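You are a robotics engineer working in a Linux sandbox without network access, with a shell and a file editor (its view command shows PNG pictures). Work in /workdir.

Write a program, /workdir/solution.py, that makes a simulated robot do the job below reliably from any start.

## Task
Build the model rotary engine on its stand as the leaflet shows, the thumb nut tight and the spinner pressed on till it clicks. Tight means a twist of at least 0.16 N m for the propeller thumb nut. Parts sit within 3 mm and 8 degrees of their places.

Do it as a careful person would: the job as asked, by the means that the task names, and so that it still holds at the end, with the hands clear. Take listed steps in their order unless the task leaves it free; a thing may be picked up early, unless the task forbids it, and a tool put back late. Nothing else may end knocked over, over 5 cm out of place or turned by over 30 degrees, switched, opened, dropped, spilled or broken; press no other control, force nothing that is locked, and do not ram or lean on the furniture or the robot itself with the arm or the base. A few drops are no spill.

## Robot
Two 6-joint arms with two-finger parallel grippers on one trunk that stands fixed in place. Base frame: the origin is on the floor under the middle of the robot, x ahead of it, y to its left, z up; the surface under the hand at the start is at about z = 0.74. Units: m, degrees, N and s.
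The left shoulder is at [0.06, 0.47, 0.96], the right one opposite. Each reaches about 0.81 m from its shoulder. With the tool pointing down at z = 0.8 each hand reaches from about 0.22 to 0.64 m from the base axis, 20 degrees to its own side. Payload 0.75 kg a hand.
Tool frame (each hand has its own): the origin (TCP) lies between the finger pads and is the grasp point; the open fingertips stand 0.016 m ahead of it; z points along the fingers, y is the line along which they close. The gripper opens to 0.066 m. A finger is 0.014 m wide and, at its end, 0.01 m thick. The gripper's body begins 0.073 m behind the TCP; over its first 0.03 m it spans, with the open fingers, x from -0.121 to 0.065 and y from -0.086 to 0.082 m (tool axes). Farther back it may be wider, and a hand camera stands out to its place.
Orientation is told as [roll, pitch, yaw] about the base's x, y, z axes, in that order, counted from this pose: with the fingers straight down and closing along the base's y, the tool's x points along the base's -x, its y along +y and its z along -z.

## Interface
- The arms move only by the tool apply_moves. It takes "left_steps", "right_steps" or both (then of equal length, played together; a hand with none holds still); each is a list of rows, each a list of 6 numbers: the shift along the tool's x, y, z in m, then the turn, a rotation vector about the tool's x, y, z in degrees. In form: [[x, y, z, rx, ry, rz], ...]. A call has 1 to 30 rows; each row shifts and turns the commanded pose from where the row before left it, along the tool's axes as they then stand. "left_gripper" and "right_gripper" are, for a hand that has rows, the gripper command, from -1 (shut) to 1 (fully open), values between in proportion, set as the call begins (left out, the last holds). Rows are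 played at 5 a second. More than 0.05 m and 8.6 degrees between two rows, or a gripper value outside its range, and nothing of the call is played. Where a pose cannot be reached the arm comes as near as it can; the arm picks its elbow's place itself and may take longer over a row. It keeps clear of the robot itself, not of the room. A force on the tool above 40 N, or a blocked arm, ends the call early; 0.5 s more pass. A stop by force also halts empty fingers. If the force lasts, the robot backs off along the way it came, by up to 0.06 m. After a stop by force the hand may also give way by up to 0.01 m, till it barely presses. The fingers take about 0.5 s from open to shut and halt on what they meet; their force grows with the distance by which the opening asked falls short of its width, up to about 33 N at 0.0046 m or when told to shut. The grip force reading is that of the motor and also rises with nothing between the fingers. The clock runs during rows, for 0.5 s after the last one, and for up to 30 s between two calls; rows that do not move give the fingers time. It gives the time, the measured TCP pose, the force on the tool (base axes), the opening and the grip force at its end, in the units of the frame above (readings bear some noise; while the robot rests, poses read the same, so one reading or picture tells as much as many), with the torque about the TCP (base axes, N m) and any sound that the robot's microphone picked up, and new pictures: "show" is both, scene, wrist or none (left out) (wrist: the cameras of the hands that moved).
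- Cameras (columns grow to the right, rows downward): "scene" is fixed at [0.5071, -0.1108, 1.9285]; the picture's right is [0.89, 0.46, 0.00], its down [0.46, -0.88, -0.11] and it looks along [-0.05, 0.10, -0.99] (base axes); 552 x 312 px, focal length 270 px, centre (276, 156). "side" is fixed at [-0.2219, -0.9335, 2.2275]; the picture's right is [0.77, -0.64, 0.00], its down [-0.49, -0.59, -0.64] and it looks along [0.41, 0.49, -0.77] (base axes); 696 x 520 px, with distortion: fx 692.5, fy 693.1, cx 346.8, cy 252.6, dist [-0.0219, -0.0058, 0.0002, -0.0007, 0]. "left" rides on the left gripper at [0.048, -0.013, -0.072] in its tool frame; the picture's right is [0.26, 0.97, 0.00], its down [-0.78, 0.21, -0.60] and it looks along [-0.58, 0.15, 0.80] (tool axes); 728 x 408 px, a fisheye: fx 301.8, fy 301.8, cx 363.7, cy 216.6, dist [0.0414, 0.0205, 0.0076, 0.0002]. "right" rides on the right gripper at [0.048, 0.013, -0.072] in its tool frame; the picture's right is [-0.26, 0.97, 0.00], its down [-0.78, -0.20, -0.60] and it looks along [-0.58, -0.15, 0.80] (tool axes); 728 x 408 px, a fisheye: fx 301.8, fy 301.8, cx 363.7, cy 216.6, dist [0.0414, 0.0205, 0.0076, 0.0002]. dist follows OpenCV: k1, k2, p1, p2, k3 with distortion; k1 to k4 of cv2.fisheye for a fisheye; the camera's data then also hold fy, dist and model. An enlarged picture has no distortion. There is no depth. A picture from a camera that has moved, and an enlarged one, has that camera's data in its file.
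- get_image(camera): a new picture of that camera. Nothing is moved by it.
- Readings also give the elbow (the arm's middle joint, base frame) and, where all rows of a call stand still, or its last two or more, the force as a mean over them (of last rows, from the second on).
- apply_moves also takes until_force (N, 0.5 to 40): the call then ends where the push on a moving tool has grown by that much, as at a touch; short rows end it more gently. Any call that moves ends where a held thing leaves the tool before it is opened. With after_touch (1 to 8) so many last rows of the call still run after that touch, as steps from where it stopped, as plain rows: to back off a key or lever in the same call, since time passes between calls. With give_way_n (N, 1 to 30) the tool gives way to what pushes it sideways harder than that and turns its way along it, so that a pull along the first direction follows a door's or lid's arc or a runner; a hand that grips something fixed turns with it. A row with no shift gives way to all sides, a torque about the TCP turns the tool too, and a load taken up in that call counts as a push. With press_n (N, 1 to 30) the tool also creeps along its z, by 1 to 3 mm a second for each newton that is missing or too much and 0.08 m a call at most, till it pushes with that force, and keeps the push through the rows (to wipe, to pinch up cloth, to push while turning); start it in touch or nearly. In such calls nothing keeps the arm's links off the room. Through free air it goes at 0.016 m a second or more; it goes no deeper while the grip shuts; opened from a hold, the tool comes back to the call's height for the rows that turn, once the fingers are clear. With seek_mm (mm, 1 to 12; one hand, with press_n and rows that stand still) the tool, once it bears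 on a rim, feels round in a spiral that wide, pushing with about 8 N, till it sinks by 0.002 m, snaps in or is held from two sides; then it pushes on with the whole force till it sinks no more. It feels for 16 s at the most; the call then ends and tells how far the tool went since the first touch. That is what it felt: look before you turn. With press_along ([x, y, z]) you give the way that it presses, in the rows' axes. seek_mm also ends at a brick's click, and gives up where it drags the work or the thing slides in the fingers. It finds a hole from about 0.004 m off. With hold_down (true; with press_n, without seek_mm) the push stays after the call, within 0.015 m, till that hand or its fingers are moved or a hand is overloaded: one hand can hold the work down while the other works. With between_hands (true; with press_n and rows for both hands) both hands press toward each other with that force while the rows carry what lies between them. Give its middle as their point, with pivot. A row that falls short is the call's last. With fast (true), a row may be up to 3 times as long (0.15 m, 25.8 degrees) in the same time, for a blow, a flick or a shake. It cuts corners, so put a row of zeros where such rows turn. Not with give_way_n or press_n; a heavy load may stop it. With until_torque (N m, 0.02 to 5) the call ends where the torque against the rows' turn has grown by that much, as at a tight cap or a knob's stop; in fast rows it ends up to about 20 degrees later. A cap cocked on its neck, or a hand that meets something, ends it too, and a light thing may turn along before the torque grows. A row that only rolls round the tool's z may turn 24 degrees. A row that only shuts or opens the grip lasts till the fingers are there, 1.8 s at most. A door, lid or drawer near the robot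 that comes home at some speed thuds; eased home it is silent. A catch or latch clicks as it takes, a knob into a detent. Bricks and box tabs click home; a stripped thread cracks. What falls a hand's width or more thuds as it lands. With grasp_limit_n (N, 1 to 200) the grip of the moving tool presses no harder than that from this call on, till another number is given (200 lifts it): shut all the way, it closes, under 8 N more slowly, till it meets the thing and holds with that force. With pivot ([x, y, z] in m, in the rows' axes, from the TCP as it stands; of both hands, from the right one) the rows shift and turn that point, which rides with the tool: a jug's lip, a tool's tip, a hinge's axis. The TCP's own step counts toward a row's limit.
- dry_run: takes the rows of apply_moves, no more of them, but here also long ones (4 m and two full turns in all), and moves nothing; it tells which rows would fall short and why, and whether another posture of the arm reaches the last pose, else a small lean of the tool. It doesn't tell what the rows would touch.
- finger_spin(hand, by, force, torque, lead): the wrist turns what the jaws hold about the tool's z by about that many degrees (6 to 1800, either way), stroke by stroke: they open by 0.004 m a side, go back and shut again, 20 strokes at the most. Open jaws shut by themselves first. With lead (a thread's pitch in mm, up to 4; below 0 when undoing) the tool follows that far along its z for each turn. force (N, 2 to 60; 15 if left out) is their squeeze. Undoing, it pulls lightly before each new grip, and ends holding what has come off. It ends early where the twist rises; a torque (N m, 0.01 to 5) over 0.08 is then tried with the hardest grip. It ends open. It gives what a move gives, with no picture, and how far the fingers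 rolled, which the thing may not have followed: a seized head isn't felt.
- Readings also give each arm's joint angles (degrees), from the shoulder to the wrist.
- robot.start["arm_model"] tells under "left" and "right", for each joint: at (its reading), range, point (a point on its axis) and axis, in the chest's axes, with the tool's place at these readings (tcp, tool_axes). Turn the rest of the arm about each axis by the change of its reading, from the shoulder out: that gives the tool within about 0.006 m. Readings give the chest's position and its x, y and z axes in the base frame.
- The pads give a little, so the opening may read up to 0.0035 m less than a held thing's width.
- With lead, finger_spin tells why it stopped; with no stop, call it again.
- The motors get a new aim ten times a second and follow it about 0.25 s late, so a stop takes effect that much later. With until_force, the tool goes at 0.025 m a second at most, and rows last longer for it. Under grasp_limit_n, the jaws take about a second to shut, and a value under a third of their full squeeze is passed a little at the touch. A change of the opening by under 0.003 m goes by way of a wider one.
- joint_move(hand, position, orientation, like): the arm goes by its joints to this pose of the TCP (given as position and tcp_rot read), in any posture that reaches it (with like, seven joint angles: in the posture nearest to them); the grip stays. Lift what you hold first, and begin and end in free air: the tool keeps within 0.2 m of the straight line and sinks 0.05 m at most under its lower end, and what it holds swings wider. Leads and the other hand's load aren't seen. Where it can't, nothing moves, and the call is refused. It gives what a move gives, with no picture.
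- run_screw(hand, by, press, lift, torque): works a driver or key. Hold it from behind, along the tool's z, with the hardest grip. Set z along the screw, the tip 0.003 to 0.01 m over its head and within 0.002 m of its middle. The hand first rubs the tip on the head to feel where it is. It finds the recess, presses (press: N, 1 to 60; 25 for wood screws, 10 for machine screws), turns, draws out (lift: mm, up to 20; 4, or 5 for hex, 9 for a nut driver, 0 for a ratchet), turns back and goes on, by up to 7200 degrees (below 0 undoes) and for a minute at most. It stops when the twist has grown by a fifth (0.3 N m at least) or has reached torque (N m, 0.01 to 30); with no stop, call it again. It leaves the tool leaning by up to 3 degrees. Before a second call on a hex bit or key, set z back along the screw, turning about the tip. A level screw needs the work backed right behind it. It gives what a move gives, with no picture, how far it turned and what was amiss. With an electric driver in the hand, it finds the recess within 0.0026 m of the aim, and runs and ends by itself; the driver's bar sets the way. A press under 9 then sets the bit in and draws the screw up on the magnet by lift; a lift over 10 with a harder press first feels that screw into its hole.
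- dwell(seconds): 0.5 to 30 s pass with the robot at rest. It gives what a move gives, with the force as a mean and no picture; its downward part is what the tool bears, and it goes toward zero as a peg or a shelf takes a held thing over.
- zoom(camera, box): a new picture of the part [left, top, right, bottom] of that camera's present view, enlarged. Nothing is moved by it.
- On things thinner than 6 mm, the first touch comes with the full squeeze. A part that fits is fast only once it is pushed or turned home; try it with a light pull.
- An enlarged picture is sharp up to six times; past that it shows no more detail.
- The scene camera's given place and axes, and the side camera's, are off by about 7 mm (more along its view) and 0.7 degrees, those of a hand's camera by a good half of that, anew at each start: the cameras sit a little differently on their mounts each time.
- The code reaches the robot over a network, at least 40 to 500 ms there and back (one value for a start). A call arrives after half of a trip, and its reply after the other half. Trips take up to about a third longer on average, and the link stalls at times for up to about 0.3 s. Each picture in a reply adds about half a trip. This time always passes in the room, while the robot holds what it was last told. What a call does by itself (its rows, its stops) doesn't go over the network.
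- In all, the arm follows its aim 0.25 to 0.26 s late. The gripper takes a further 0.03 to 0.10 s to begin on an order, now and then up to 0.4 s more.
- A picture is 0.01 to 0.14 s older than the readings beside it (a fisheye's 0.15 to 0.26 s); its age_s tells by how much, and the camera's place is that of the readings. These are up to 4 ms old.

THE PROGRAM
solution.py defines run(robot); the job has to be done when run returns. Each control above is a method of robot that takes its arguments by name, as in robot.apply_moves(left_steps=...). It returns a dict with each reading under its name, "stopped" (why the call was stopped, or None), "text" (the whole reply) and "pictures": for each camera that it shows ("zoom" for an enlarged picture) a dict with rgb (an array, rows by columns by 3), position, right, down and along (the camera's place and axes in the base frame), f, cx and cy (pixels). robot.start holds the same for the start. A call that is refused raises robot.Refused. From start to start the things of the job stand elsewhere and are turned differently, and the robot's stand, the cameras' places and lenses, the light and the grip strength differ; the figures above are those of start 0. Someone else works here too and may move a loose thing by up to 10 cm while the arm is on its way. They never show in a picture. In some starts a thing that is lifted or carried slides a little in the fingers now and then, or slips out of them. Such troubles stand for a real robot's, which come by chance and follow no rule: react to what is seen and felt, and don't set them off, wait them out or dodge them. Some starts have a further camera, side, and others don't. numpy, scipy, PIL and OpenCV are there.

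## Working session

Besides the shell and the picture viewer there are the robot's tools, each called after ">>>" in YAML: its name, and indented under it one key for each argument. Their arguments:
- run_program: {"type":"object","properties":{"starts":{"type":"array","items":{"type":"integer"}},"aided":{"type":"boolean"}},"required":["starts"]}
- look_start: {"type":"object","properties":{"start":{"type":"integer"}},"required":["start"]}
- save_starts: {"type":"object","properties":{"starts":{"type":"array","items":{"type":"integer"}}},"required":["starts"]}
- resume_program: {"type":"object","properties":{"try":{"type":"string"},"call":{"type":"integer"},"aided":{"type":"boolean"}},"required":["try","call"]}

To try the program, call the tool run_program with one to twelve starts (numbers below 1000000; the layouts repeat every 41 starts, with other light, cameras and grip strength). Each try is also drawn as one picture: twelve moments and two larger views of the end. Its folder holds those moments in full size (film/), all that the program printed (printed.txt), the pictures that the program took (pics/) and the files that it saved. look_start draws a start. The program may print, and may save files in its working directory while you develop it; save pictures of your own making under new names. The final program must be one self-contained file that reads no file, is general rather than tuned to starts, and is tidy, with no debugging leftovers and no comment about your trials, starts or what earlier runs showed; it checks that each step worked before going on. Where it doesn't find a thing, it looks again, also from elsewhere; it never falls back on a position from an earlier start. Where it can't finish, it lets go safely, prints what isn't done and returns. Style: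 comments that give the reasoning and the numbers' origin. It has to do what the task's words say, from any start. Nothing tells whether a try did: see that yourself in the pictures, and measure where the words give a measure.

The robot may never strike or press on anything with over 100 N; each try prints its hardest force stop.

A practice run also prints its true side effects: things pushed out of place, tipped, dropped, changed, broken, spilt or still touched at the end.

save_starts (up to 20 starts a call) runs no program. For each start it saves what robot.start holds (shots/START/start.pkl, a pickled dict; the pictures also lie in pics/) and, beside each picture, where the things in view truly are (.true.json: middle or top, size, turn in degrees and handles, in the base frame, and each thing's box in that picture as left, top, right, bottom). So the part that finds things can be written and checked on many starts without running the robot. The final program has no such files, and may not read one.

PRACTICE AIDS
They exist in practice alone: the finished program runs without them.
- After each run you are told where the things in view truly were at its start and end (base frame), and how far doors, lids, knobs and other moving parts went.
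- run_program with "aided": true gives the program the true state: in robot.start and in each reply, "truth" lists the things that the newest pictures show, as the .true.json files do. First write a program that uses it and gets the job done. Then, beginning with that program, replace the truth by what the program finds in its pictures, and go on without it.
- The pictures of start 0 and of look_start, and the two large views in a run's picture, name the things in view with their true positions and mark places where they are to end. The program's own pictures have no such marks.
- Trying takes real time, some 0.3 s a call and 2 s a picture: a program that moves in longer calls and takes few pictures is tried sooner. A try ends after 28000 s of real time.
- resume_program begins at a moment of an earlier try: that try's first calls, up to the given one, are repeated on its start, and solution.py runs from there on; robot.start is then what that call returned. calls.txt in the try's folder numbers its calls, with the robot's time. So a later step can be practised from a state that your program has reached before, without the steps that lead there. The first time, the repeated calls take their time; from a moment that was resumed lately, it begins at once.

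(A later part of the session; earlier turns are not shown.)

```bash
cd /workdir && cat src/d_shape.py src/e_parts.py
```

```text
from c_arm import *

# ---------------------------------------------------------------- edge models, and fitting them to pictures


def square_to(axis):
    """Two unit vectors square to an axis and to each other."""
    u = unit(np.cross(axis, Y if abs(axis[1]) < 0.9 else X))
    return u, np.cross(axis, u)


class Shape:
    """A thing as the camera sees it: its sharp edges, its round flanks, and convex solids that hide what is behind.

    The methods that build it take millimetres.
    """

    def __init__(self):
        self.points, self.tangents, self.weights = np.zeros((0, 3)), np.zeros((0, 3)), np.zeros(0)
        self.flanks = []        # both ends, both radii, weight
        self.solids = []        # planes (outward normal, offset), middle, radius, corners

    def _edge(self, points, tangents, weight):
        self.points = np.r_[self.points, points * MM]
        self.tangents = np.r_[self.tangents, unit(tangents)]
        self.weights = np.r_[self.weights, np.full(len(points), weight)]

    def circle(self, centre, radius, axis=Z, weight=1.0, count=None):
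        count = count or int(np.clip(4 * radius, 16, 120))
        u, v = square_to(axis)
        a = (np.arange(count)[:, None] + 0.5) * 2 * np.pi / count
        self._edge(centre + radius * (u * np.cos(a) + v * np.sin(a)), v * np.cos(a) - u * np.sin(a), weight)

    def lines(self, corners, closed=False, weight=1.0, spacing=1.2):
        corners = np.asarray(corners, float)
        for a, b in zip(corners, np.roll(corners, -1, 0) if closed else corners[1:]):
            count = max(1, int(norm(b - a) / spacing))
            self._edge(a + np.outer((np.arange(count) + 0.5) / count, b - a), np.tile(b - a, (count, 1)), weight)

    def solid(self, corners):
        corners = np.asarray(corners, float) * MM
        planes = np.unique(np.round(ConvexHull(corners).equations, 6), axis=0)
        middle = (corners.min(0) + corners.max(0)) / 2
        self.solids.append((planes, middle, norm(corners - middle).max(), corners))

    def round(self, a, b, radius, radius_b=None, rims=(1.0, 1.0), flank=1.0, solid=True):
        """A cylinder or cone from a to b; rims and flank are the weights of its edges."""
        a, b = np.asarray(a, float), np.asarray(b, float)
        radii, axis = (radius, radius if radius_b is None else radius_b), unit(b - a)
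        for end, r, weight in zip((a, b), radii, rims):
            if weight:
                self.circle(end, r, axis, weight)
        if flank:
            self.flanks.append((a * MM, b * MM, radii[0] * MM, radii[1] * MM, flank))
        if solid:
            u, v = square_to(axis)
            angles = np.linspace(0, 2 * np.pi, 8 if radius < 5 else 16 if radius < 15 else 32, endpoint=False)[:, None]
            ring = u * np.cos(angles) + v * np.sin(angles)
            self.solid(np.r_[a + radii[0] * ring, b + radii[1] * ring])

    def block(self, low, high, weight=1.0):
        corners = np.array([[x, y, z] for x in (low[0], high[0]) for y in (low[1], high[1]) for z in (low[2], high[2])])
        for i in range(8):
            for bit in (1, 2, 4):
                if weight and not i & bit:
                    self.lines(corners[[i, i | bit]], weight=weight)
        self.solid(corners)

    def add(self, other, T=np.eye(4), edges=True):
        """Takes in another shape at a pose; without its edges it only hides things."""
        R = T[:3, :3]
        if edges:
            self.points = np.r_[self.points, apply(T, other.points)]
            self.tangents = np.r_[self.tangents, other.tangents @ R.T]
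            self.weights = np.r_[self.weights, other.weights]
            self.flanks += [(apply(T, a), apply(T, b), *rest) for a, b, *rest in other.flanks]
        for planes, middle, radius, corners in other.solids:
            normals = planes[:, :3] @ R.T
            self.solids.append((np.c_[normals, planes[:, 3] - normals @ T[:3, 3]], apply(T, middle), radius,
                                apply(T, corners)))
        return self

    def cloud(self, spacing=2.5 * MM):
        """Points spread over the solids' outer faces."""
        points = []
        for *_, corners in self.solids:
            for a, b, c in corners[ConvexHull(corners).simplices]:
                n = int(max(norm(a - b), norm(b - c), norm(c - a)) / spacing) + 1
                i, j = np.triu_indices(n + 1)
                points.append(a + np.outer(i / n, b - a) + np.outer(1 - j / n, c - a))
        points = np.concatenate(points)
        points = points[np.argsort(-norm(points - points.mean(0)))]      # of near neighbours, keep the outermost
        points = points[np.unique(np.floor(points / spacing), axis=0, return_index=True)[1]]
        return points[self.distances(points) > -1 * MM]

    def distances(self, points, beyond=0.03):
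        """How far each point lies outside the solids, at the least; below zero inside."""
        distance = np.full(len(points), beyond)
        for planes, middle, radius, _ in self.solids:
            offset = points - middle
            near = np.nonzero(np.einsum('ij,ij->i', offset, offset) < (radius + beyond) ** 2)[0]
            if len(near):
                distance[near] = np.minimum(distance[near], (planes[:, :3] @ points[near].T + planes[:, 3:]).max(0))
        return distance

    def outline(self, eye):
        """Points, tangents and weights of all edges, with the flanks as they are seen from a point."""
        points, tangents, weights = [self.points], [self.tangents], [self.weights]
        for a, b, ra, rb, weight in self.flanks:
            length = norm(b - a)
            axis = (b - a) / length
            height = (eye - a) @ axis
            out = eye - a - height * axis
            cosine = (ra + (rb - ra) * height / length) / max(norm(out), 1e-6)
            if abs(cosine) < 0.95:
                count = int(np.clip(length / (1.5 * MM), 2, 24))
                for sign in (1, -1):
                    n = cosine * unit(out) + sign * np.sqrt(1 - cosine ** 2) * np.cross(axis, unit(out))
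                    run = b + rb * n - a - ra * n
                    points.append(a + ra * n + np.outer((np.arange(count) + 0.5) / count, run))
                    tangents.append(np.tile(unit(run), (count, 1)))
                    weights.append(np.full(count, weight))
        return np.concatenate(points), np.concatenate(tangents), np.concatenate(weights)

    def hides(self, points, eye, grown=-0.12 * MM):
        """Which points are hidden from the eye by the solids, each grown by a margin."""
        hidden = np.zeros(len(points), bool)
        to_eye = eye - points
        way = unit(to_eye)
        for planes, middle, radius, _ in self.solids:
            near = np.nonzero(~hidden & (norm(np.cross(middle - points, way)) < radius + grown))[0]
            if len(near):
                start = points[near] @ planes[:, :3].T + planes[:, 3] - grown
                rate = to_eye[near] @ planes[:, :3].T
                cut = -start / np.where(np.abs(rate) < 1e-12, 1e-12, rate)
                enters, leaves = np.where(rate < 0, cut, 0).max(1), np.where(rate >= 0, cut, 1).min(1)
                hidden[near] = np.maximum(enters, 0) < np.minimum(leaves, 1)
        return hidden


def seen_edges(view, shape, T, cover=None):
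    """The edges of a shape at pose T in the camera's frame that the picture can show.

    cover is a shape in the camera's frame that may hide some of them.
    """
    eye = inv(T)[:3, 3]
    points, tangents, weights = shape.outline(eye)
    keep = np.nonzero(view.inside(view.project(apply(T, points)), 3) & (apply(T, points)[:, 2] > 0.02)
                      & (norm(np.cross(tangents, unit(points - eye))) > 0.2))[0]
    keep = keep[~shape.hides(points[keep], eye)]
    if cover is not None:
        keep = keep[~cover.hides(apply(T, points[keep]), np.zeros(3), 0.0)]
    return points[keep], tangents[keep], weights[keep]


def edge_pixels(view, T, points, tangents):
    """The edge points in the picture, and the unit normals of the edges there."""
    p = apply(T, points)
    pixels = view.project(p)
    along = unit(view.project(p + 1e-4 * tangents @ T[:3, :3].T) - pixels)
    return pixels, along[:, ::-1] * [-1, 1]


def edges_near(view, pixels, normals, reach):
    """For each point, the offsets and strengths (0 to 1) of up to three edges within reach along its normal."""
    level = int(np.clip(np.log2(reach / 6), 0, 3))
    scale, steps = 2 ** level, int(np.ceil(reach / 2 ** level)) + 1
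    grid = ((pixels + 0.5) / scale - 0.5)[:, None] + normals[:, None] * np.arange(-steps, steps + 1)[:, None]
    gx, gy, light = (cv2.remap(g, grid.astype(np.float32), None, cv2.INTER_LINEAR) for g in view.slopes(level))
    nx, ny = normals.T[:, :, None, None]
    across, along = norm(gx * nx + gy * ny), norm(gy * nx - gx * ny)
    left, middle, right = across[:, :-2], across[:, 1:-1], across[:, 2:]
    peak = (middle > left) & (middle >= right) & (along[:, 1:-1] < 0.6 * middle)
    strength = np.where(peak, middle ** 2 / (middle ** 2 + (EDGE_SLOPE * light[:, 1:-1]) ** 2 + 1e-9), 0)
    offset = np.arange(1 - steps, steps) + 0.5 * (left - right) / np.minimum(left - 2 * middle + right, -1e-9)
    best = np.argsort(-strength, 1)[:, :3]
    return np.take_along_axis(offset, best, 1) * scale, np.take_along_axis(strength, best, 1)


EDGE_SLOPE = 0.03       # change of log brightness per pixel at which an edge counts half


def edge_terms(view, T, edges, found, width):
    """Normal equations that pull a shape at T (camera frame) onto the edges found, and the weight that fits."""
    points, _, weights = edges
    pixels, normals, offsets, strengths = found
    p = apply(T, points)
    misses = np.sum((view.project(p) - pixels) * normals, 1)[:, None] - offsets
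    votes = strengths / (1 + (misses / width) ** 2) ** 2
    best = np.argmax(votes, 1)[:, None]
    miss, vote = np.take_along_axis(misses, best, 1)[:, 0], np.take_along_axis(votes, best, 1)[:, 0] * weights
    slope = np.c_[normals, -np.sum(normals * p[:, :2], 1) / p[:, 2]] * (view.f / p[:, 2:])
    J = np.c_[slope, np.cross(p - T[:3, 3], slope)]
    # Neighbouring points share their errors, so each counts as no better than a pixel.
    w = vote / max(width, 1.0) ** 2
    return (J.T * w) @ J, (J.T * w) @ miss, vote


def fit_shape(view, shape, T, spread, reach=3 * MM, cover=None, prior=None):
    """Refines the pose T of a shape in the camera's frame.

    spread is the 6 x 6 covariance of the prior (T unless given), reach how far off T may be.
    Returns the pose, the information that the picture gave, and the share of the edges that was found.
    """
    prior, firm = T if prior is None else prior, np.linalg.inv(spread)
    pixel = norm(T[:3, 3]) / view.f
    least = max(4.0, 0.6 * MM / pixel)
    reach = max(reach / pixel, least)
    while True:
        edges = seen_edges(view, shape, T, cover)
        if len(edges[0]) < 12:
            return T, np.zeros((6, 6)), 0.0
        pixels, normals = edge_pixels(view, T, *edges[:2])
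        found = (pixels, normals, *edges_near(view, pixels, normals, reach))
        for width in np.array([0.6, 0.45, 0.3, 0.25]) * reach:
            H, g, vote = edge_terms(view, T, edges, found, width)
            T = nudged(T, -np.linalg.solve(H + firm, g + firm @ gap(prior, T)))
        if reach <= least:
            return T, H, edge_terms(view, T, edges, found, least / 2)[2].sum() / edges[2].sum()
        reach = max(reach * 0.5, least)


def share_seen(view, shape, T, width=1 * MM, cover=None):
    """The share of a shape's edges that the picture shows within about this width, without any fitting."""
    edges = seen_edges(view, shape, T, cover)
    if len(edges[0]) < 12:
        return 0.0
    pixels, normals = edge_pixels(view, T, *edges[:2])
    width = max(width * view.f / norm(T[:3, 3]), 2.0)
    offsets, strengths = edges_near(view, pixels, normals, 2 * width)
    return (strengths / (1 + (offsets / width) ** 2) ** 2).max(1) @ edges[2] / edges[2].sum()


def spread_of(shift, lean, axes=np.eye(3)):
    """A pose covariance from spreads along and about three axes (the columns)."""
    B = np.kron(np.eye(2), axes)
    return B @ np.diag(np.r_[np.broadcast_to(shift, 3), np.broadcast_to(lean, 3)] ** 2) @ B.T
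from d_shape import *

# ---------------------------------------------------------------- the kit and the hand
# Sizes are in millimetres, measured on enlarged pictures against the mat's grid.
# A disc's frame lies in the middle of its underside, with x toward one of its holes.

BORE, HOLE, HOLE_CIRCLE = 4.35, 2.32, 14
SHAFT_TOP, THREAD_START, ROD_TOP = 153, 121, 93.5
NINTHS = np.arange(9) * 40 * DEG


def disc(radius, height, holes=False, bevel=0.0, foot=0.5):
    shape = Shape()
    shape.round([0, 0, 0], [0, 0, height - bevel], radius, rims=(foot, 0.5 if bevel else 1), flank=0.7)
    if bevel:
        shape.circle([0, 0, height], radius - bevel, weight=0.7)
    bores(shape, height, holes)
    return shape


def bores(shape, height, holes):
    shape.circle([0, 0, height], BORE, weight=1.5, count=24)
    for angle in NINTHS[::3] if holes else ():
        shape.circle(HOLE_CIRCLE * radial(angle) + Z * height, HOLE, weight=1.5)


def stand_shape():
    shape = Shape()
    shape.round([0, 0, 0], [0, 0, 14], 65, rims=(0.5, 1))
    shape.round([0, 0, 14], [0, 0, 26], 24, rims=(0.3, 0.7))
    shape.round([0, 0, 26], [0, 0, SHAFT_TOP - 2], 4, rims=(0, 0), flank=2)
    shape.round([0, 0, SHAFT_TOP - 2], [0, 0, SHAFT_TOP], 4, 3, rims=(0.5, 1.5), flank=0)
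    for foot in HOLE_CIRCLE * radial(NINTHS[::3]):
        shape.round(foot + Z * 26, foot + Z * (ROD_TOP - 2.5), 2, rims=(0, 0), flank=1.5)
        shape.round(foot + Z * (ROD_TOP - 2.5), foot + Z * ROD_TOP, 2, 1, rims=(0, 0.5), flank=0)
    return shape


def ring_shape():
    shape = Shape()
    shape.round([0, 0, 0], [0, 0, 11.4], 25.9, rims=(0.8, 0.5), solid=False)
    shape.circle([0, 0, 12], 25.3, weight=0.5)
    shape.round([0, 0, 0], [0, 0, 12], 16.4, rims=(0.7, 1), flank=0, solid=False)
    for angle in np.arange(0, 360, 30) * DEG:
        piece = np.r_[25.9 * radial(angle + np.arange(3) * 15 * DEG), 17.1 * radial(angle + np.array([0, 30]) * DEG)]
        shape.solid(np.r_[piece, piece + Z * 12])
    return shape


def intake_shape():
    shape = disc(23, 16, holes=True)
    for out in radial(NINTHS):
        shape.round(23 * out + Z * 3.5, 66 * out + Z * 3.5, 2.3, rims=(0, 0), flank=0.3)
        shape.round(66 * out + Z * 3.5, 72.5 * out + Z * 7, 2.3, rims=(0, 0), flank=0)
        shape.round(73 * out + Z * 7, 74 * out + Z * 13.5, 2.35, rims=(0, 0.6), flank=0)
    return shape


def crankcase_shape():
    """Nine faces, each with a T-slot that is open at the top."""
    shape, half = Shape(), 33 * np.tan(20 * DEG)
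    slot = [(33, 4.38), (29, 4.38), (29, 7.2), (24.6, 7.2)]
    for angle in NINTHS:
        R = turn(Z * angle).T
        rim = [(33, half)] + slot + [(x, -y) for x, y in slot[::-1]] + [(33, -half)]
        shape.lines(np.c_[rim, np.full(len(rim), 20)] @ R, spacing=1.0)
        shape.lines(np.array([[33, -half, 0], [33, half, 0]]) @ R, weight=0.3)
        shape.lines(np.array([[33, -4.38, 20], [33, -4.38, 4], [33, 4.38, 4], [33, 4.38, 20]]) @ R, weight=0.5, spacing=1.5)
    corners = 33 / np.cos(20 * DEG) * radial(NINTHS + 20 * DEG)
    shape.solid(np.r_[corners, corners + Z * 20])
    bores(shape, 20, True)
    return shape


def cylinder_shape(barrel=1.0, fins=True):
    """Its frame lies on its axis at the flange's back, with x toward the head and z along the rocker post.

    barrel is the weight of the round edges, which say nothing about how it is rolled.
    """
    shape = Shape()
    shape.block([0, -6.8, -7.9], [3.5, 6.8, 7.9], 1.2)
    shape.block([3.9, -3.8, -7.8], [8.2, 3.8, 7.8], 0.7)
    shape.block([49.8, -1.5, 6], [53.4, 1.5, 17.7], 1.5)
    shape.round([8.2, 0, 0], [10.4, 0, 0], 9.8, rims=(barrel, barrel), flank=barrel)
    shape.round([10.4, 0, 0], [49.7, 0, 0], 7.8, rims=(0, 0), flank=0.7 * barrel)
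    if fins:
        for x in 18 + 2.39 * np.arange(13):
            shape.round([x, 0, 0], [x + 0.85, 0, 0], 10.3, rims=(0.2, 0.2), flank=0.5)
    else:
        shape.round([18, 0, 0], [47.6, 0, 0], 10.2, rims=(0.5 * barrel, 0.3 * barrel), flank=1.5 * barrel)
    shape.round([49.7, 0, 0], [52.7, 0, 0], 9.4, 8.4, rims=(0.4 * barrel, 0.7 * barrel), flank=barrel)
    shape.round([53, 0, 0], [60.5, 0, 0], 1.4, rims=(0, 0), flank=barrel)
    return shape


def cover_shape():
    shape = disc(32.5, 10, holes=True, foot=0.3)
    for out in radial(NINTHS):
        shape.circle(28 * out + Z * 11.2, 1.9, weight=0.25)
    return shape


def push_rod_shape():
    shape = disc(21, 14, holes=True)
    for out in radial(NINTHS):
        shape.round(21 * out + Z * 2, 79.5 * out + Z * 2, 1.1, rims=(0, 0), flank=0.25)
    return shape


def propeller_shape():
    """The blades lie along x and are twisted: their leading edge is the higher one."""
    shape = disc(17, 14)
    sections = [(17, 9.3, 9.0, 3), (28, 8, 8, 4.5), (50, 12.5, 11.7, 5), (78, 15.7, 14.3, 4.5), (104, 14.8, 13.6, 3.5),
                (122, 9.3, 8.5, 2), (130, 3.3, 2.2, 0.5)]
    for R in (np.eye(3), turn(Z * np.pi)):
        leading = np.array([[x, front, 7 + rise] for x, front, _, rise in sections]) @ R
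        trailing = np.array([[x, -back, 7 - rise] for x, _, back, rise in sections]) @ R
        shape.lines(np.r_[leading, trailing[::-1]], weight=0.3, spacing=3)
        for i in range(len(sections) - 1):
            corners = np.r_[leading[i:i + 2], trailing[i:i + 2]]
            shape.solid(np.r_[corners - Z * 1.5, corners + Z * 0.1])
    return shape


def spinner_shape():
    shape = Shape()
    shape.round([0, 0, 0], [0, 0, 7.5], 11.05)
    angles = np.radians([0, 15, 30, 45, 60, 80])
    for (r0, z0), (r1, z1) in zip(*[np.c_[11.05 * np.cos(a), 7.5 + 15 * np.sin(a)] for a in (angles[:-1], angles[1:])]):
        shape.round([0, 0, z0], [0, 0, z1], r0, r1, rims=(0, 0), flank=0.7)
    return shape


def peg_shape(radius, height):
    shape = Shape()
    shape.round([0, 0, 0], [0, 0, height], radius, rims=(0.5, 0), flank=1)
    shape.round([0, 0, height], [0, 0, height + 0.5], radius, radius - 0.8, rims=(0, 1), flank=0, solid=False)
    if radius > 5:      # a pedestal carries a pin
        shape.round([0, 0, height], [0, 0, height + 7], 3.4, rims=(0, 0), flank=0.5)
    return shape


class Kind:
    """A kind of thing. It looks the same after a turn by 1/fold of a circle; fold 0 means round.

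    radius and height are its hub's, seat the height of its underside in the finished model.
    """

    def __init__(self, name, shape, colour, radius, height, fold=0, seat=None, sketch=None):
        self.name, self.shape, self.sketch, self.colour, self.fold = name, shape, sketch or shape, colour, fold
        self.radius, self.height, self.seat = radius * MM, height * MM, seat and seat * MM
        self.middle = 28 * MM * X if fold == 1 else self.height / 2 * Z
        self.cloud = self.sketch.cloud(2.5 * MM if radius < 50 else 3.5 * MM)


STAND = Kind('stand', stand_shape(), 'dark', 65, 14, 3)
RING = Kind('mounting ring', ring_shape(), 'red', 26, 12, 0, 26)
INTAKE = Kind('intake pipe ring', intake_shape(), 'copper', 23, 16, 3, 38)
CRANKCASE = Kind('crankcase', crankcase_shape(), 'steel', 33, 20, 3, 54)
CYLINDER = Kind('cylinder', cylinder_shape(), 'dark', 10.5, 10.5, 1, sketch=cylinder_shape(fins=False))
CYLINDER_ENDS = cylinder_shape(0, fins=False)
COVER = Kind('crankcase cover', cover_shape(), 'steel', 32.5, 10, 3, 74)
PUSH_RODS = Kind('push rod ring', push_rod_shape(), 'steel', 21, 14, 3, 84)
BOSS = Kind('propeller boss', disc(18.9, 10, bevel=0.5, foot=0.8), 'dark', 19, 10, 0, 98)
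PROPELLER = Kind('propeller', propeller_shape(), 'wood', 17, 14, 2, 108)
WASHER = Kind('washer', disc(18, 4, bevel=0.5, foot=0.3), 'steel', 18, 4, 0, 122)
NUT = Kind('thumb nut', disc(15.1, 11), 'brass', 15, 11, 0, 126)
SPINNER = Kind('spinner', spinner_shape(), 'steel', 11, 7.5, 0, 140)
PEG = Kind('peg', peg_shape(3.5, 8), 'pine', 3.5, 8)
PEDESTAL = Kind('pedestal', peg_shape(9, 9), 'pine', 9, 9)

TIP = np.array([3.3, 0, 16.3]) * MM       # the middle of the fingertips' edge in the tool's frame
TIP_WIDTH = 10.4 * MM


def finger_shape():
    """The finger on the +y side, when shut: a wedge that widens and thickens toward its root."""
    shape = Shape()
    inner = [[5.2, 0, 0], [17.8, 3.5, -35.6], [29, 7, -78]]
    outer = [[4.7, 2.4, 0], [13, 17, -35.6], [29, 27, -78]]
    for i in (0, 1):
        side = np.array(inner[i:i + 2] + outer[i:i + 2])
        shape.solid(np.r_[side, side * [-1, 1, 1]] + TIP / MM)
    return shape


def body_shape(side):
    """The rest of the hand: the rail, the motor housing, the fisheye camera and the dummy camera opposite it."""
    shape, y = Shape(), -13 if side == 'left' else 13
    shape.solid([[x * w, s * 78, z] for x in (-1, 1) for s in (-1, 1) for w, z in ((24, -72), (35, -102))])
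    for low, high in (([-30, -50, -76], [30, 50, -60]), ([-38, -42, -230], [38, 42, -100]),
                      ([38, y - 14, -103], [65, y + 14, -74]), ([-122, -23, -145], [-61, 23, -94]),
                      ([-70, -23, -135], [-35, 23, -86])):
        shape.block(low, high, 0)
    return shape


FINGER = finger_shape()
BODIES = {side: body_shape(side) for side in ('left', 'right')}


def fingers_shape(opening):
    return Shape().add(FINGER, pose(Y * opening / 2)).add(FINGER, pose(-Y * opening / 2, np.diag([1, -1, 1])))
```

```bash
cd /workdir && cat src/f_survey.py src/g_find.py src/h_bench.py
```

```text
from e_parts import *

# ---------------------------------------------------------------- the first look round

TABLE = -9 * MM                         # the table's top against the mat's
MAT_SIZE = np.array([0.36, 0.86])
MAT_HEIGHT = 0.749                      # "about 0.74" and the mat's thickness; the grid then tells it exactly


def hand_down(position, yaw=0.0, pitch=0.0):
    return pose(position, turn(Z * yaw) @ turn(-Y * pitch) @ HAND_DOWN)


def find_mat(pictures):
    """The middle of the mat, roughly, from the room's cameras: where a box of its size holds most green."""
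    pitch = 0.01
    x, y = np.arange(-0.1, 1.1, pitch), np.arange(-1.0, 1.0, pitch)
    points = np.stack(np.broadcast_arrays(x[:, None], y, MAT_HEIGHT), -1)
    votes = np.zeros(points.shape[:2], np.float32)
    for picture in pictures:
        pixels = to_pixels(picture, apply(inv(camera_pose(picture)), points)).reshape(*votes.shape, 2)
        green = is_mat(cv2.blur(picture['rgb'], (3, 3))).astype(np.float32)
        votes += cv2.remap(green - 0.3, pixels.astype(np.float32), None, cv2.INTER_LINEAR)
    score = cv2.blur(votes, tuple(int(n) | 1 for n in MAT_SIZE[::-1] / pitch))
    i, j = np.unravel_index(np.argmax(score), score.shape)
    return np.array([x[i], y[j], 0]) if score[i, j] > 0.2 else None


def wide_view(arm):
    """The open space ahead of the fingers, about 50 degrees across."""
    return arm.zoom([205, 0, 485, 280] if arm.side == 'right' else [243, 0, 523, 280])
from f_survey import *

# ---------------------------------------------------------------- finding things in pictures

# Colours against the mat's in the same picture, which takes out the light and the camera's cast:
# log(red / green), log(blue / green), their spreads, and the range of log(green).
COLOURS = {'steel': (0.28, 0.21, 0.10, 0.10, 0.15, 1.5), 'dark': (0.28, 0.20, 0.10, 0.10, -3, -0.2),
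           'grey': (0.28, 0.22, 0.13, 0.13, -3, 1.5), 'paper': (0.28, 0.17, 0.10, 0.12, 0.2, 1.5),
           'red': (1.0, 0.09, 0.22, 0.12, -1.2, 0.3), 'copper': (0.85, -0.36, 0.18, 0.2, -0.9, 0.5),
           'wood': (0.65, 0.03, 0.22, 0.10, -0.8, 0.35), 'brass': (0.42, -0.7, 0.15, 0.3, -0.4, 1.0),
           'pine': (0.52, -0.25, 0.10, 0.14, -0.2, 0.8)}
MAT_COLOUR = np.array([100.0, 128.0, 101.0])       # for a picture with no mat in it


def likeness(view, rgb, colour):
    """How well pixels of a view match a named colour, from 0 to 1. Polished metal may glare white."""
    if not hasattr(view, 'mat_colour'):
        pixels = view.rgb[::4, ::4].reshape(-1, 3)
        green = pixels[is_mat(pixels)]
        view.mat_colour = np.median(green, 0) if len(green) > 500 else MAT_COLOUR
    tone = np.log((rgb + 4.0) / (view.mat_colour + 4))
    u, v, du, dv, low, high = COLOURS[colour]
    light = tone[..., 1]
    match = np.exp(-0.5 * (((tone[..., 0] - light - u) / du) ** 2 + ((tone[..., 2] - light - v) / dv) ** 2
                           + ((light - np.clip(light, low, high)) / 0.15) ** 2))
    return np.maximum(match, 0.6 * (rgb[..., :2].min(-1) > 240)) if colour in ('steel', 'brass') else match


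def own_fingers(view):
    """The fingers in the camera's frame."""
    if not hasattr(view, 'fingers'):
        view.fingers = Shape().add(fingers_shape(view.opening), inv(view.pose) @ view.tool, edges=False)
    return view.fingers


def shows(view, points):
    """Which points are in the picture and clear of the fingers."""
    p = apply(inv(view.pose), points)
    return view.inside(view.project(p), 2) & (p[:, 2] > 0.02) & ~own_fingers(view).hides(p, np.zeros(3), 2 * MM)


def colours_at(view, points):
    pixels = np.clip(view.project(apply(inv(view.pose), points)), 0, view.size - 1).astype(int)
    return view.rgb[pixels[:, 1], pixels[:, 0]]


class Thing:
    """A thing's pose in the mat's frame, with its covariance."""

    def __init__(self, kind, T, spread):
        self.kind, self.pose, self.spread = kind, T, spread
        self.share, self.placed = 0.0, False

    @property
    def middle(self):
        return apply(self.pose, self.kind.middle)

    @property
    def tilt(self):
        return np.arccos(np.clip(self.pose[2, 2], -1, 1))

    def cloud(self):
        return apply(self.pose, self.kind.cloud)

    def measure(self, view, reach=3 * MM, others=(), shape=None):
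        """Takes in one picture, as a Kalman filter does. Returns the share of the edges found.

        others are shapes, each with its pose, that may hide some of the thing.
        """
        to_camera, cover = inv(view.pose), Shape().add(own_fingers(view))
        for other, T in others:
            cover.add(other, to_camera @ T, edges=False)
        # What a single picture gets wrong, however sharp it is: depth and lean most of all.
        ray = self.middle - view.pose[:3, 3]
        own = spread_of([0.15 * MM, 0.15 * MM, 0.006 * norm(ray)], np.array([0.6, 0.6, 0.25]) * DEG,
                        np.column_stack([*square_to(unit(ray)), unit(ray)]))
        B, prior = np.kron(np.eye(2), to_camera[:3, :3]), self.spread + own
        T, H, share = fit_shape(view, shape or self.kind.sketch, to_camera @ self.pose, B @ prior @ B.T, reach, cover)
        gain = self.spread @ np.linalg.inv(prior)
        learnt = prior - np.linalg.inv(np.linalg.inv(prior) + B.T @ H @ B)
        self.pose = nudged(self.pose, gain @ gap(self.pose, view.pose @ T))
        self.spread = self.spread - gain @ learnt @ gain.T
        return share

    def seen(self, views, T=None, width=1 * MM, shape=None):
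        T, shape = self.pose if T is None else T, shape or self.kind.sketch
        return np.mean([share_seen(view, shape, inv(view.pose) @ T, width, own_fingers(view)) for view in views])

    def fit(self, views, reach=4 * MM):
        """Fits to several pictures, coarsely and then finely, and notes how much of the thing they show."""
        spread = self.spread
        for step in (reach, reach / 2):
            self.spread = spread
            for view in views:
                self.measure(view, step)
        self.share = self.seen(views, width=0.8 * MM)
        return self

    def colour_match(self, views):
        kind = self.kind
        radius = {RING: 0.8, SPINNER: 0.35, PEG: 0.3}.get(kind, 0.6) * kind.radius
        points = apply(self.pose, radius * radial(np.arange(36) * 10 * DEG) + Z * kind.height)
        match = np.mean([np.percentile(likeness(view, colours_at(view, points), kind.colour), 65) for view in views])
        return min(1.0, 0.1 + 1.3 * match)


class Plan:
    """A view flattened onto a level plane, a millimetre to the pixel, for sliding templates over."""

    HEIGHT = 10 * MM

    def __init__(self, view, low, high):
        self.view = view
        rays = view.rays(view.size * [[0, 0], [0, 1], [1, 0], [1, 1]]) @ view.pose[:3, :3].T
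        corners = view.pose[:2, 3] + rays[:, :2] * (view.pose[2, 3] - self.HEIGHT) / np.maximum(-rays[:, 2:], 0.4)
        self.origin = np.maximum(corners.min(0), low)
        count = np.maximum((np.minimum(corners.max(0), high) - self.origin) / MM, 8).astype(int)
        points = np.stack(np.broadcast_arrays(*np.ix_(*map(np.arange, count)), 0), -1) * MM + [*self.origin, self.HEIGHT]
        coarse = points[::4, ::4]
        valid = shows(view, coarse.reshape(-1, 3)).reshape(coarse.shape[:2]).astype(np.float32)
        self.valid = cv2.erode(cv2.resize(valid, tuple(count[::-1])), np.ones((5, 5), np.uint8))
        blur = max(0.4 * view.f * MM / view.pose[2, 3], 0.5)
        self.rgb = cv2.remap(cv2.GaussianBlur(view.rgb, (0, 0), blur),
                             view.project(apply(inv(view.pose), points)).astype(np.float32), None, cv2.INTER_LINEAR)
        light = np.log(self.rgb.astype(np.float32) + 20)
        gx, gy = (cv2.Sobel(light, -1, i, 1 - i, scale=1 / 8) for i in (0, 1))
        power = (gx ** 2 + gy ** 2).sum(2) + 0.08 ** 2
        # Edges by twice their direction, so that dark on light and light on dark agree.
        self.edges = [part.sum(2) / power * self.valid for part in (gx ** 2 - gy ** 2, 2 * gx * gy)]
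        self._colours = {}

    def mean(self, field, kernel):
        return cv2.filter2D(field, -1, (kernel / np.abs(kernel).sum()).astype(np.float32), borderType=cv2.BORDER_CONSTANT)

    def colour(self, name):
        if name not in self._colours:
            self._colours[name] = likeness(self.view, self.rgb, name).astype(np.float32) * self.valid
        return self._colours[name]

    def round_score(self, kind):
        radius = kind.radius / MM
        x, y = np.mgrid[(slice(-int(radius) - 8, int(radius) + 9),) * 2]
        r, angle = np.hypot(x, y), 2 * np.arctan2(y, x)

        def circle(at):
            band = np.exp(-0.5 * ((r - at) / (0.5 + 0.02 * at)) ** 2)
            return 2 / np.pi * sum(self.mean(e, band * wave(angle)) for e, wave in zip(self.edges, (np.cos, np.sin)))

        inner = {RING: 16.4, SPINNER: 0, STAND: 0, PEG: 0, PEDESTAL: 0}.get(kind, BORE)
        face, colour = (r > inner + bool(inner)) & (r < radius * (0.6 if kind is SPINNER else 0.9)), self.colour(kind.colour)
        score = self.mean(colour, face * 1.0) - 0.7 * self.mean(colour, ((r > radius + 3) & (r < radius + 8)) * 1.0)
        return 0.4 * score + (0.4 * circle(radius) + 0.2 * circle(inner) if inner else 0.6 * circle(radius))

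    def cylinder_score(self):
        """The best score over all directions, and that direction; worked out at half the resolution."""
        x, y = 2 * np.mgrid[-18:19, -18:19]
        grey = cv2.resize(self.colour('grey'), None, fx=0.5, fy=0.5, interpolation=cv2.INTER_AREA)
        angles, scores = np.arange(0, 180, 10) * DEG, []
        for angle in angles:
            along, across = np.abs(x * np.cos(angle) + y * np.sin(angle)), np.abs(y * np.cos(angle) - x * np.sin(angle))
            scores.append(2.4 * self.mean(grey, sum(weight * mask / mask.sum() for weight, mask in (
                (1, (along < 25) & (across < 9)), (-1, (along < 25) & (across > 12) & (across < 17)),
                (-0.4, (along > 29) & (along < 34) & (across < 9))))))
        size = self.valid.shape[::-1]
        return (cv2.resize(np.max(scores, 0), size, interpolation=cv2.INTER_CUBIC),
                cv2.resize(angles[np.argmax(scores, 0)], size, interpolation=cv2.INTER_NEAREST))

    def peaks(self, kind, least):
        """Likely places of a kind, each as its score, the place of its top's middle, and a direction."""
        score, angle = self.cylinder_score() if kind is CYLINDER else (self.round_score(kind), None)
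        eye, found = self.view.pose[:3, 3], []
        for i, j in zip(*np.nonzero((score > least) & (score >= cv2.dilate(score, np.ones((15, 15), np.uint8))))):
            ray = np.r_[self.origin + np.array([i, j]) * MM, self.HEIGHT] - eye
            found.append((score[i, j], eye, ray, 0 if angle is None else angle[i, j]))
        return found


class Patch:
    """The part of a view round a cylinder, as votes for and against each pixel's being grey, or brass."""

    def __init__(self, view, point):
        self.view, self.to_camera = view, inv(view.pose)
        p = apply(self.to_camera, point)
        self.zoom = 2.5 * p[2] / MM / view.f        # to 2.5 pixels a millimetre
        self.corner = view.project(p) - 130 / self.zoom
        grid = (self.corner + np.stack(np.meshgrid(*[np.arange(260)] * 2), -1) / self.zoom).astype(np.float32)
        rgb = cv2.remap(cv2.GaussianBlur(view.rgb, (0, 0), max(0.4 / self.zoom, 0.5)), grid, None, cv2.INTER_LINEAR)
        valid = view.inside(grid) & (self.mask(own_fingers(view).solids, np.eye(4)) == 0)
        self.grey = (np.minimum(3 * likeness(view, rgb, 'grey'), 2) - 1).astype(np.float32) * valid
        self.brass = (2 * likeness(view, rgb, 'brass')).astype(np.float32) * valid

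    def mask(self, solids, T):
        mask = np.zeros((260, 260), np.uint8)
        for *_, corners in solids:
            pixels = np.clip((self.view.project(apply(T, corners)) - self.corner) * self.zoom, -2000, 2000)
            cv2.fillConvexPoly(mask, cv2.convexHull(np.int32(pixels * 16)), 1, shift=4)
        return mask

    def score(self, T):
        """About 1 where the cylinder's outline holds just the grey, and its spark plug lies on brass."""
        *body, plug = CYLINDER.sketch.solids
        body, plug = self.mask(body, self.to_camera @ T), self.mask([plug], self.to_camera @ T)
        return (np.sum(self.grey[body > 0]) + 4 * np.sum(self.brass[plug > body])) / (1050 * 2.5 ** 2)

    def merit(self, T):
        """From 0 to 1: grey inside the outline and not round it, and brass at the plug."""
        *body, plug = CYLINDER.sketch.solids
        body, plug = self.mask(body, self.to_camera @ T), self.mask([plug], self.to_camera @ T)
        near, far = (cv2.dilate(body, np.ones((n, n), np.uint8)) for n in (7, 25))
        if not body.any():
            return 0.0
        brass = np.sum(self.brass[cv2.dilate(plug, np.ones((5, 5), np.uint8)) > 0]) / 100
        return (self.grey[body > 0].mean() - self.grey[far > near].mean()) / 2 * np.clip(0.75 + brass, 0, 1)


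RESTING = spread_of([3 * MM, 3 * MM, 0.4 * MM], [0.4 * DEG, 0.4 * DEG, 5 * DEG])
LEANING = spread_of([4 * MM, 4 * MM, 5 * MM], [9 * DEG, 9 * DEG, 5 * DEG])


def best_turn(thing, views, angles, axis=Z, width=1.2 * MM):
    """Turns a thing about one of its axes by the angle at which the pictures show most of it."""
    thing.pose = max((thing.pose @ spun(axis * angle) for angle in angles), key=lambda T: thing.seen(views, T, width))


def climb(score, T, moves, sizes):
    """Tries moves of falling size on a pose for as long as they raise its score."""
    best = score(T)
    for size in sizes:
        for _ in range(8):
            before = best
            for move in moves:
                for way in (size, -size):
                    trial = move(T, way)
                    value = score(trial)
                    if value > best:
                        best, T = value, trial
                        break
            if best == before:
                break
    return best, T


def fit_cylinder(views, guesses, exact=False):
    """A cylinder by its outline, since its many fins lead the edges astray.

    exact, for close views from two sides, goes on to its lean, its roll, and then all its edges.
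    """
    centre = pose(X * 28 * MM)
    patches = [Patch(view, (guesses[0] @ centre)[:3, 3]) for view in views]

    def outline(T):
        return np.mean([patch.score(T) for patch in patches])

    def slide(way):
        return lambda T, by: shifted(T, way(T) * by * MM)

    def swing(axis):
        return lambda T, by: nudged(T @ centre, np.r_[0, 0, 0, axis(T) * by * 2 * DEG]) @ inv(centre)

    def across(T):
        return unit(np.cross(Z, T[:3, 0]))

    level = [slide(lambda T: T[:3, 0]), slide(across), swing(lambda T: Z)]
    T = max((climb(outline, T, level, (3, 1)) for T in guesses), key=lambda fit: fit[0])[1]
    thing = Thing(CYLINDER, T, LEANING)
    if exact:
        _, T = climb(outline, T, level + [slide(lambda T: unit(T[:3, 3] - views[0].pose[:3, 3])), swing(across)], (3, 1.5, 0.7))
        T = pose(T[:3, 3], np.column_stack([T[:3, 0], across(T), np.cross(T[:3, 0], across(T))]))
        rolls = [T @ spun(X * angle) for angle in np.arange(-135, 136, 7.5) * DEG]
        thing.pose = max(rolls, key=lambda T: 3 * outline(T) + thing.seen(views, T, 1 * MM, CYLINDER_ENDS))
        for shape, reach in ((CYLINDER_ENDS, 2 * MM), (CYLINDER.shape, 1 * MM)):
            thing.spread = spread_of(1.5 * MM, [5 * DEG, 3 * DEG, 2 * DEG], thing.pose[:3, :3])
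            for view in views:
                thing.measure(view, reach, shape=shape)
    thing.share = max(patch.merit(thing.pose) for patch in patches)
    return thing


def identify(kind, views, eye, ray, angle, floors):
    """The best fit of a kind that lies along a ray, either resting level on one of the floors or leaning."""
    tops = [eye + ray * (floor + kind.height - eye[2]) / ray[2] for floor in floors]
    if kind is CYLINDER:
        return fit_cylinder(views, [pose(top - 27 * MM * radial(way), turn(Z * way))
                                    for top in tops for way in (angle, angle + np.pi)])
    tries = []
    for top in tops:
        thing = Thing(kind, pose(top - Z * kind.height), RESTING)
        if kind.fold:
            best_turn(thing, views[:2], np.arange(0, 360 / kind.fold, 3) * DEG, width=2 * MM)
        tries.append(thing.fit(views))
    best = max(tries, key=lambda thing: thing.share)
    if kind.fold == 3 and kind is not STAND:        # spokes and slots come every 40 degrees, the holes every 120
        best_turn(best, views, NINTHS[:3])
    best = Thing(kind, best.pose, RESTING).fit(views, 2 * MM)
    if kind in (STAND, SPINNER, PEG, PEDESTAL):
        return best
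    leaning = [Thing(kind, best.pose, LEANING).fit(views, 6 * MM)]
    if max(best.share, leaning[0].share) < 0.5:
        for way in (X, -X, Y, -Y):
            T = pose(best.middle) @ spun(best.pose[:3, :3] @ way * 16 * DEG) @ pose(-best.middle) @ best.pose
            leaning.append(Thing(kind, T, LEANING).fit(views, 4 * MM))
    leaning = max(leaning, key=lambda thing: thing.share)
    return leaning if leaning.share > best.share + 0.05 else best


def best_views(views, point, radius, count=3):
    """The views that show most of a round patch, the steepest and nearest first."""
    rim = point + radius * radial(np.arange(12) * 30 * DEG)
    shares = [shows(view, rim).mean() * (unit(view.pose[:3, 3] - point)[2] > 0.55) for view in views]
    ranked = sorted(zip(shares, views), key=lambda s: -s[0] + norm(s[1].pose[:3, 3] - point))
    return [view for share, view in ranked if share > 0.8 * max(shares) > 0][:count]
from g_find import *

# ---------------------------------------------------------------- what lies on the bench

# The most telling kinds come first, so that what they explain is not taken for something else.
KIT = {STAND: 1, RING: 1, INTAKE: 1, PROPELLER: 1, PUSH_RODS: 1, CRANKCASE: 1, COVER: 1, BOSS: 1, CYLINDER: 9,
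       NUT: 1, WASHER: 1, SPINNER: 1, PEDESTAL: 3, PEG: 12}


class Bench:
    """The mat, the leaflet behind it, and the things found."""

    def __init__(self, middle):
        self.middle = middle
        self.things = []
        self.leaflet = (-np.inf, np.inf)        # its ends along y

    def on_mat(self, point, margin=0.0):
        return np.all(np.abs(point - self.middle)[..., :2] < MAT_SIZE / 2 - margin, -1)

    def measure(self, views):
        """Finds the mat's edges and the leaflet's ends."""
        def profile(points, test):      # how much of each row of points passes, where any view shows it
            passed, shown = np.zeros((2, len(points)))
            for view in views:
                flat = points.reshape(-1, 3)
                valid = shows(view, flat) & (unit(view.pose[:3, 3] - flat)[:, 2] > 0.6)
                passed += (valid & test(view, colours_at(view, flat))).reshape(len(points), -1).sum(1)
                shown += valid.reshape(len(points), -1).sum(1)
            return passed / np.maximum(shown, 1)

        steps = np.arange(-30, 31) * MM
        for axis in (0, 1):
            out, along = np.eye(3)[axis], np.linspace(-0.45, 0.45, 60)[:, None] * MAT_SIZE[1 - axis] * np.eye(3)[1 - axis]
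            green = [profile(self.middle + (steps[:, None, None] + sign * MAT_SIZE[axis] / 2) * out + along,
                             lambda view, rgb: is_mat(rgb)) - 0.4 for sign in (-1, 1)]
            self.middle = self.middle + out * steps[np.argmax(np.cumsum(green[1] - green[0]))]
        y = self.middle[1] + np.arange(-0.5, 0.5, 0.01)
        strip = y[:, None, None] * Y + (self.middle[0] + MAT_SIZE[0] / 2 + np.arange(40, 76, 3)[:, None] * MM) * X
        paper = np.convolve(profile(strip, lambda view, rgb: likeness(view, rgb, 'paper') > 0.3), np.ones(3) / 3, 'same')
        total = np.r_[0, np.cumsum(paper - 0.25)]
        first, last = np.unravel_index(np.argmax(np.triu(total - total[:, None])), (len(total),) * 2)
        if last - first > 15:
            self.leaflet = (y[first] - 0.015, y[last - 1] + 0.015)

    def floor(self, points, margin=-3 * MM):
        return np.where(self.on_mat(points, margin), 0.0, TABLE)

    def headroom(self, points):
        """How far points are from mat, table and leaflet, which begins 15 mm behind the mat and leans by 28 degrees."""
        x, y, z = np.moveaxis(points, -1, 0)
        before = self.middle[0] + MAT_SIZE[0] / 2 + 12 * MM + 0.48 * z - x
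        return np.minimum(z - self.floor(points), np.max([before, self.leaflet[0] - y, y - self.leaflet[1], z - 0.28], 0))

    def all(self, kind):
        return [thing for thing in self.things if thing.kind is kind]

    def plans(self, views):
        """Parts lie on the mat or just beside it; what lies farther off belongs to other work."""
        edge = MAT_SIZE / 2 + 0.09
        return [Plan(view, self.middle[:2] - edge, self.middle[:2] + edge) for view in views]

    def explained(self, point, kind):
        """Whether a thing already found lies at this place."""
        for thing in self.things:
            local = apply(inv(thing.pose), point)
            if thing.kind is CYLINDER:
                if norm(local[:2] - [np.clip(local[0], 0, 55 * MM), 0]) < 13 * MM or norm(point - thing.middle) < 15 * MM:
                    return True
            elif thing.kind not in (PEG, PEDESTAL) or kind in (PEG, PEDESTAL):
                if norm((point - thing.middle)[:2]) < thing.kind.radius + min(kind.radius, 10 * MM) / 2:
                    return True
        return False

    def search(self, views, kinds=KIT):
        """Adds what the views show of the kinds that are not complete yet. Returns the things added."""
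        plans, added = self.plans(views), []
        for kind in kinds:
            wanted = KIT[kind] - len(self.all(kind))
            if wanted <= 0:
                continue
            fits, tried = [], []
            for score, eye, ray, angle in sorted((p for plan in plans for p in plan.peaks(kind, 0.25)), key=lambda p: -p[0]):
                point = eye + ray
                if not self.on_mat(point, -0.055) or self.explained(point, kind) or any(norm(point - p) < max(kind.radius, 16 * MM) for p in tried):
                    continue
                tried.append(point)
                chosen = best_views(views, point, 30 * MM if kind is CYLINDER else kind.radius)
                floors = [0] + [TABLE] * (not self.on_mat(point, 10 * MM)) + [9 * MM] * (kind in (PROPELLER, WASHER, NUT))
                if chosen:
                    thing = identify(kind, chosen, eye, ray, angle, floors)
                    fits.append((thing.share * (1 if kind is CYLINDER else thing.colour_match(chosen)), thing))
                if sum(merit > 0.55 for merit, _ in fits) >= wanted or len(tried) >= wanted + 4:
                    break
            for merit, thing in sorted(fits, key=lambda fit: -fit[0]):
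                if merit > 0.3 and len(self.all(kind)) < KIT[kind] and not self.explained(thing.middle, kind):
                    thing.merit = merit
                    self.things.append(thing)
                    added.append(thing)
        return added
```

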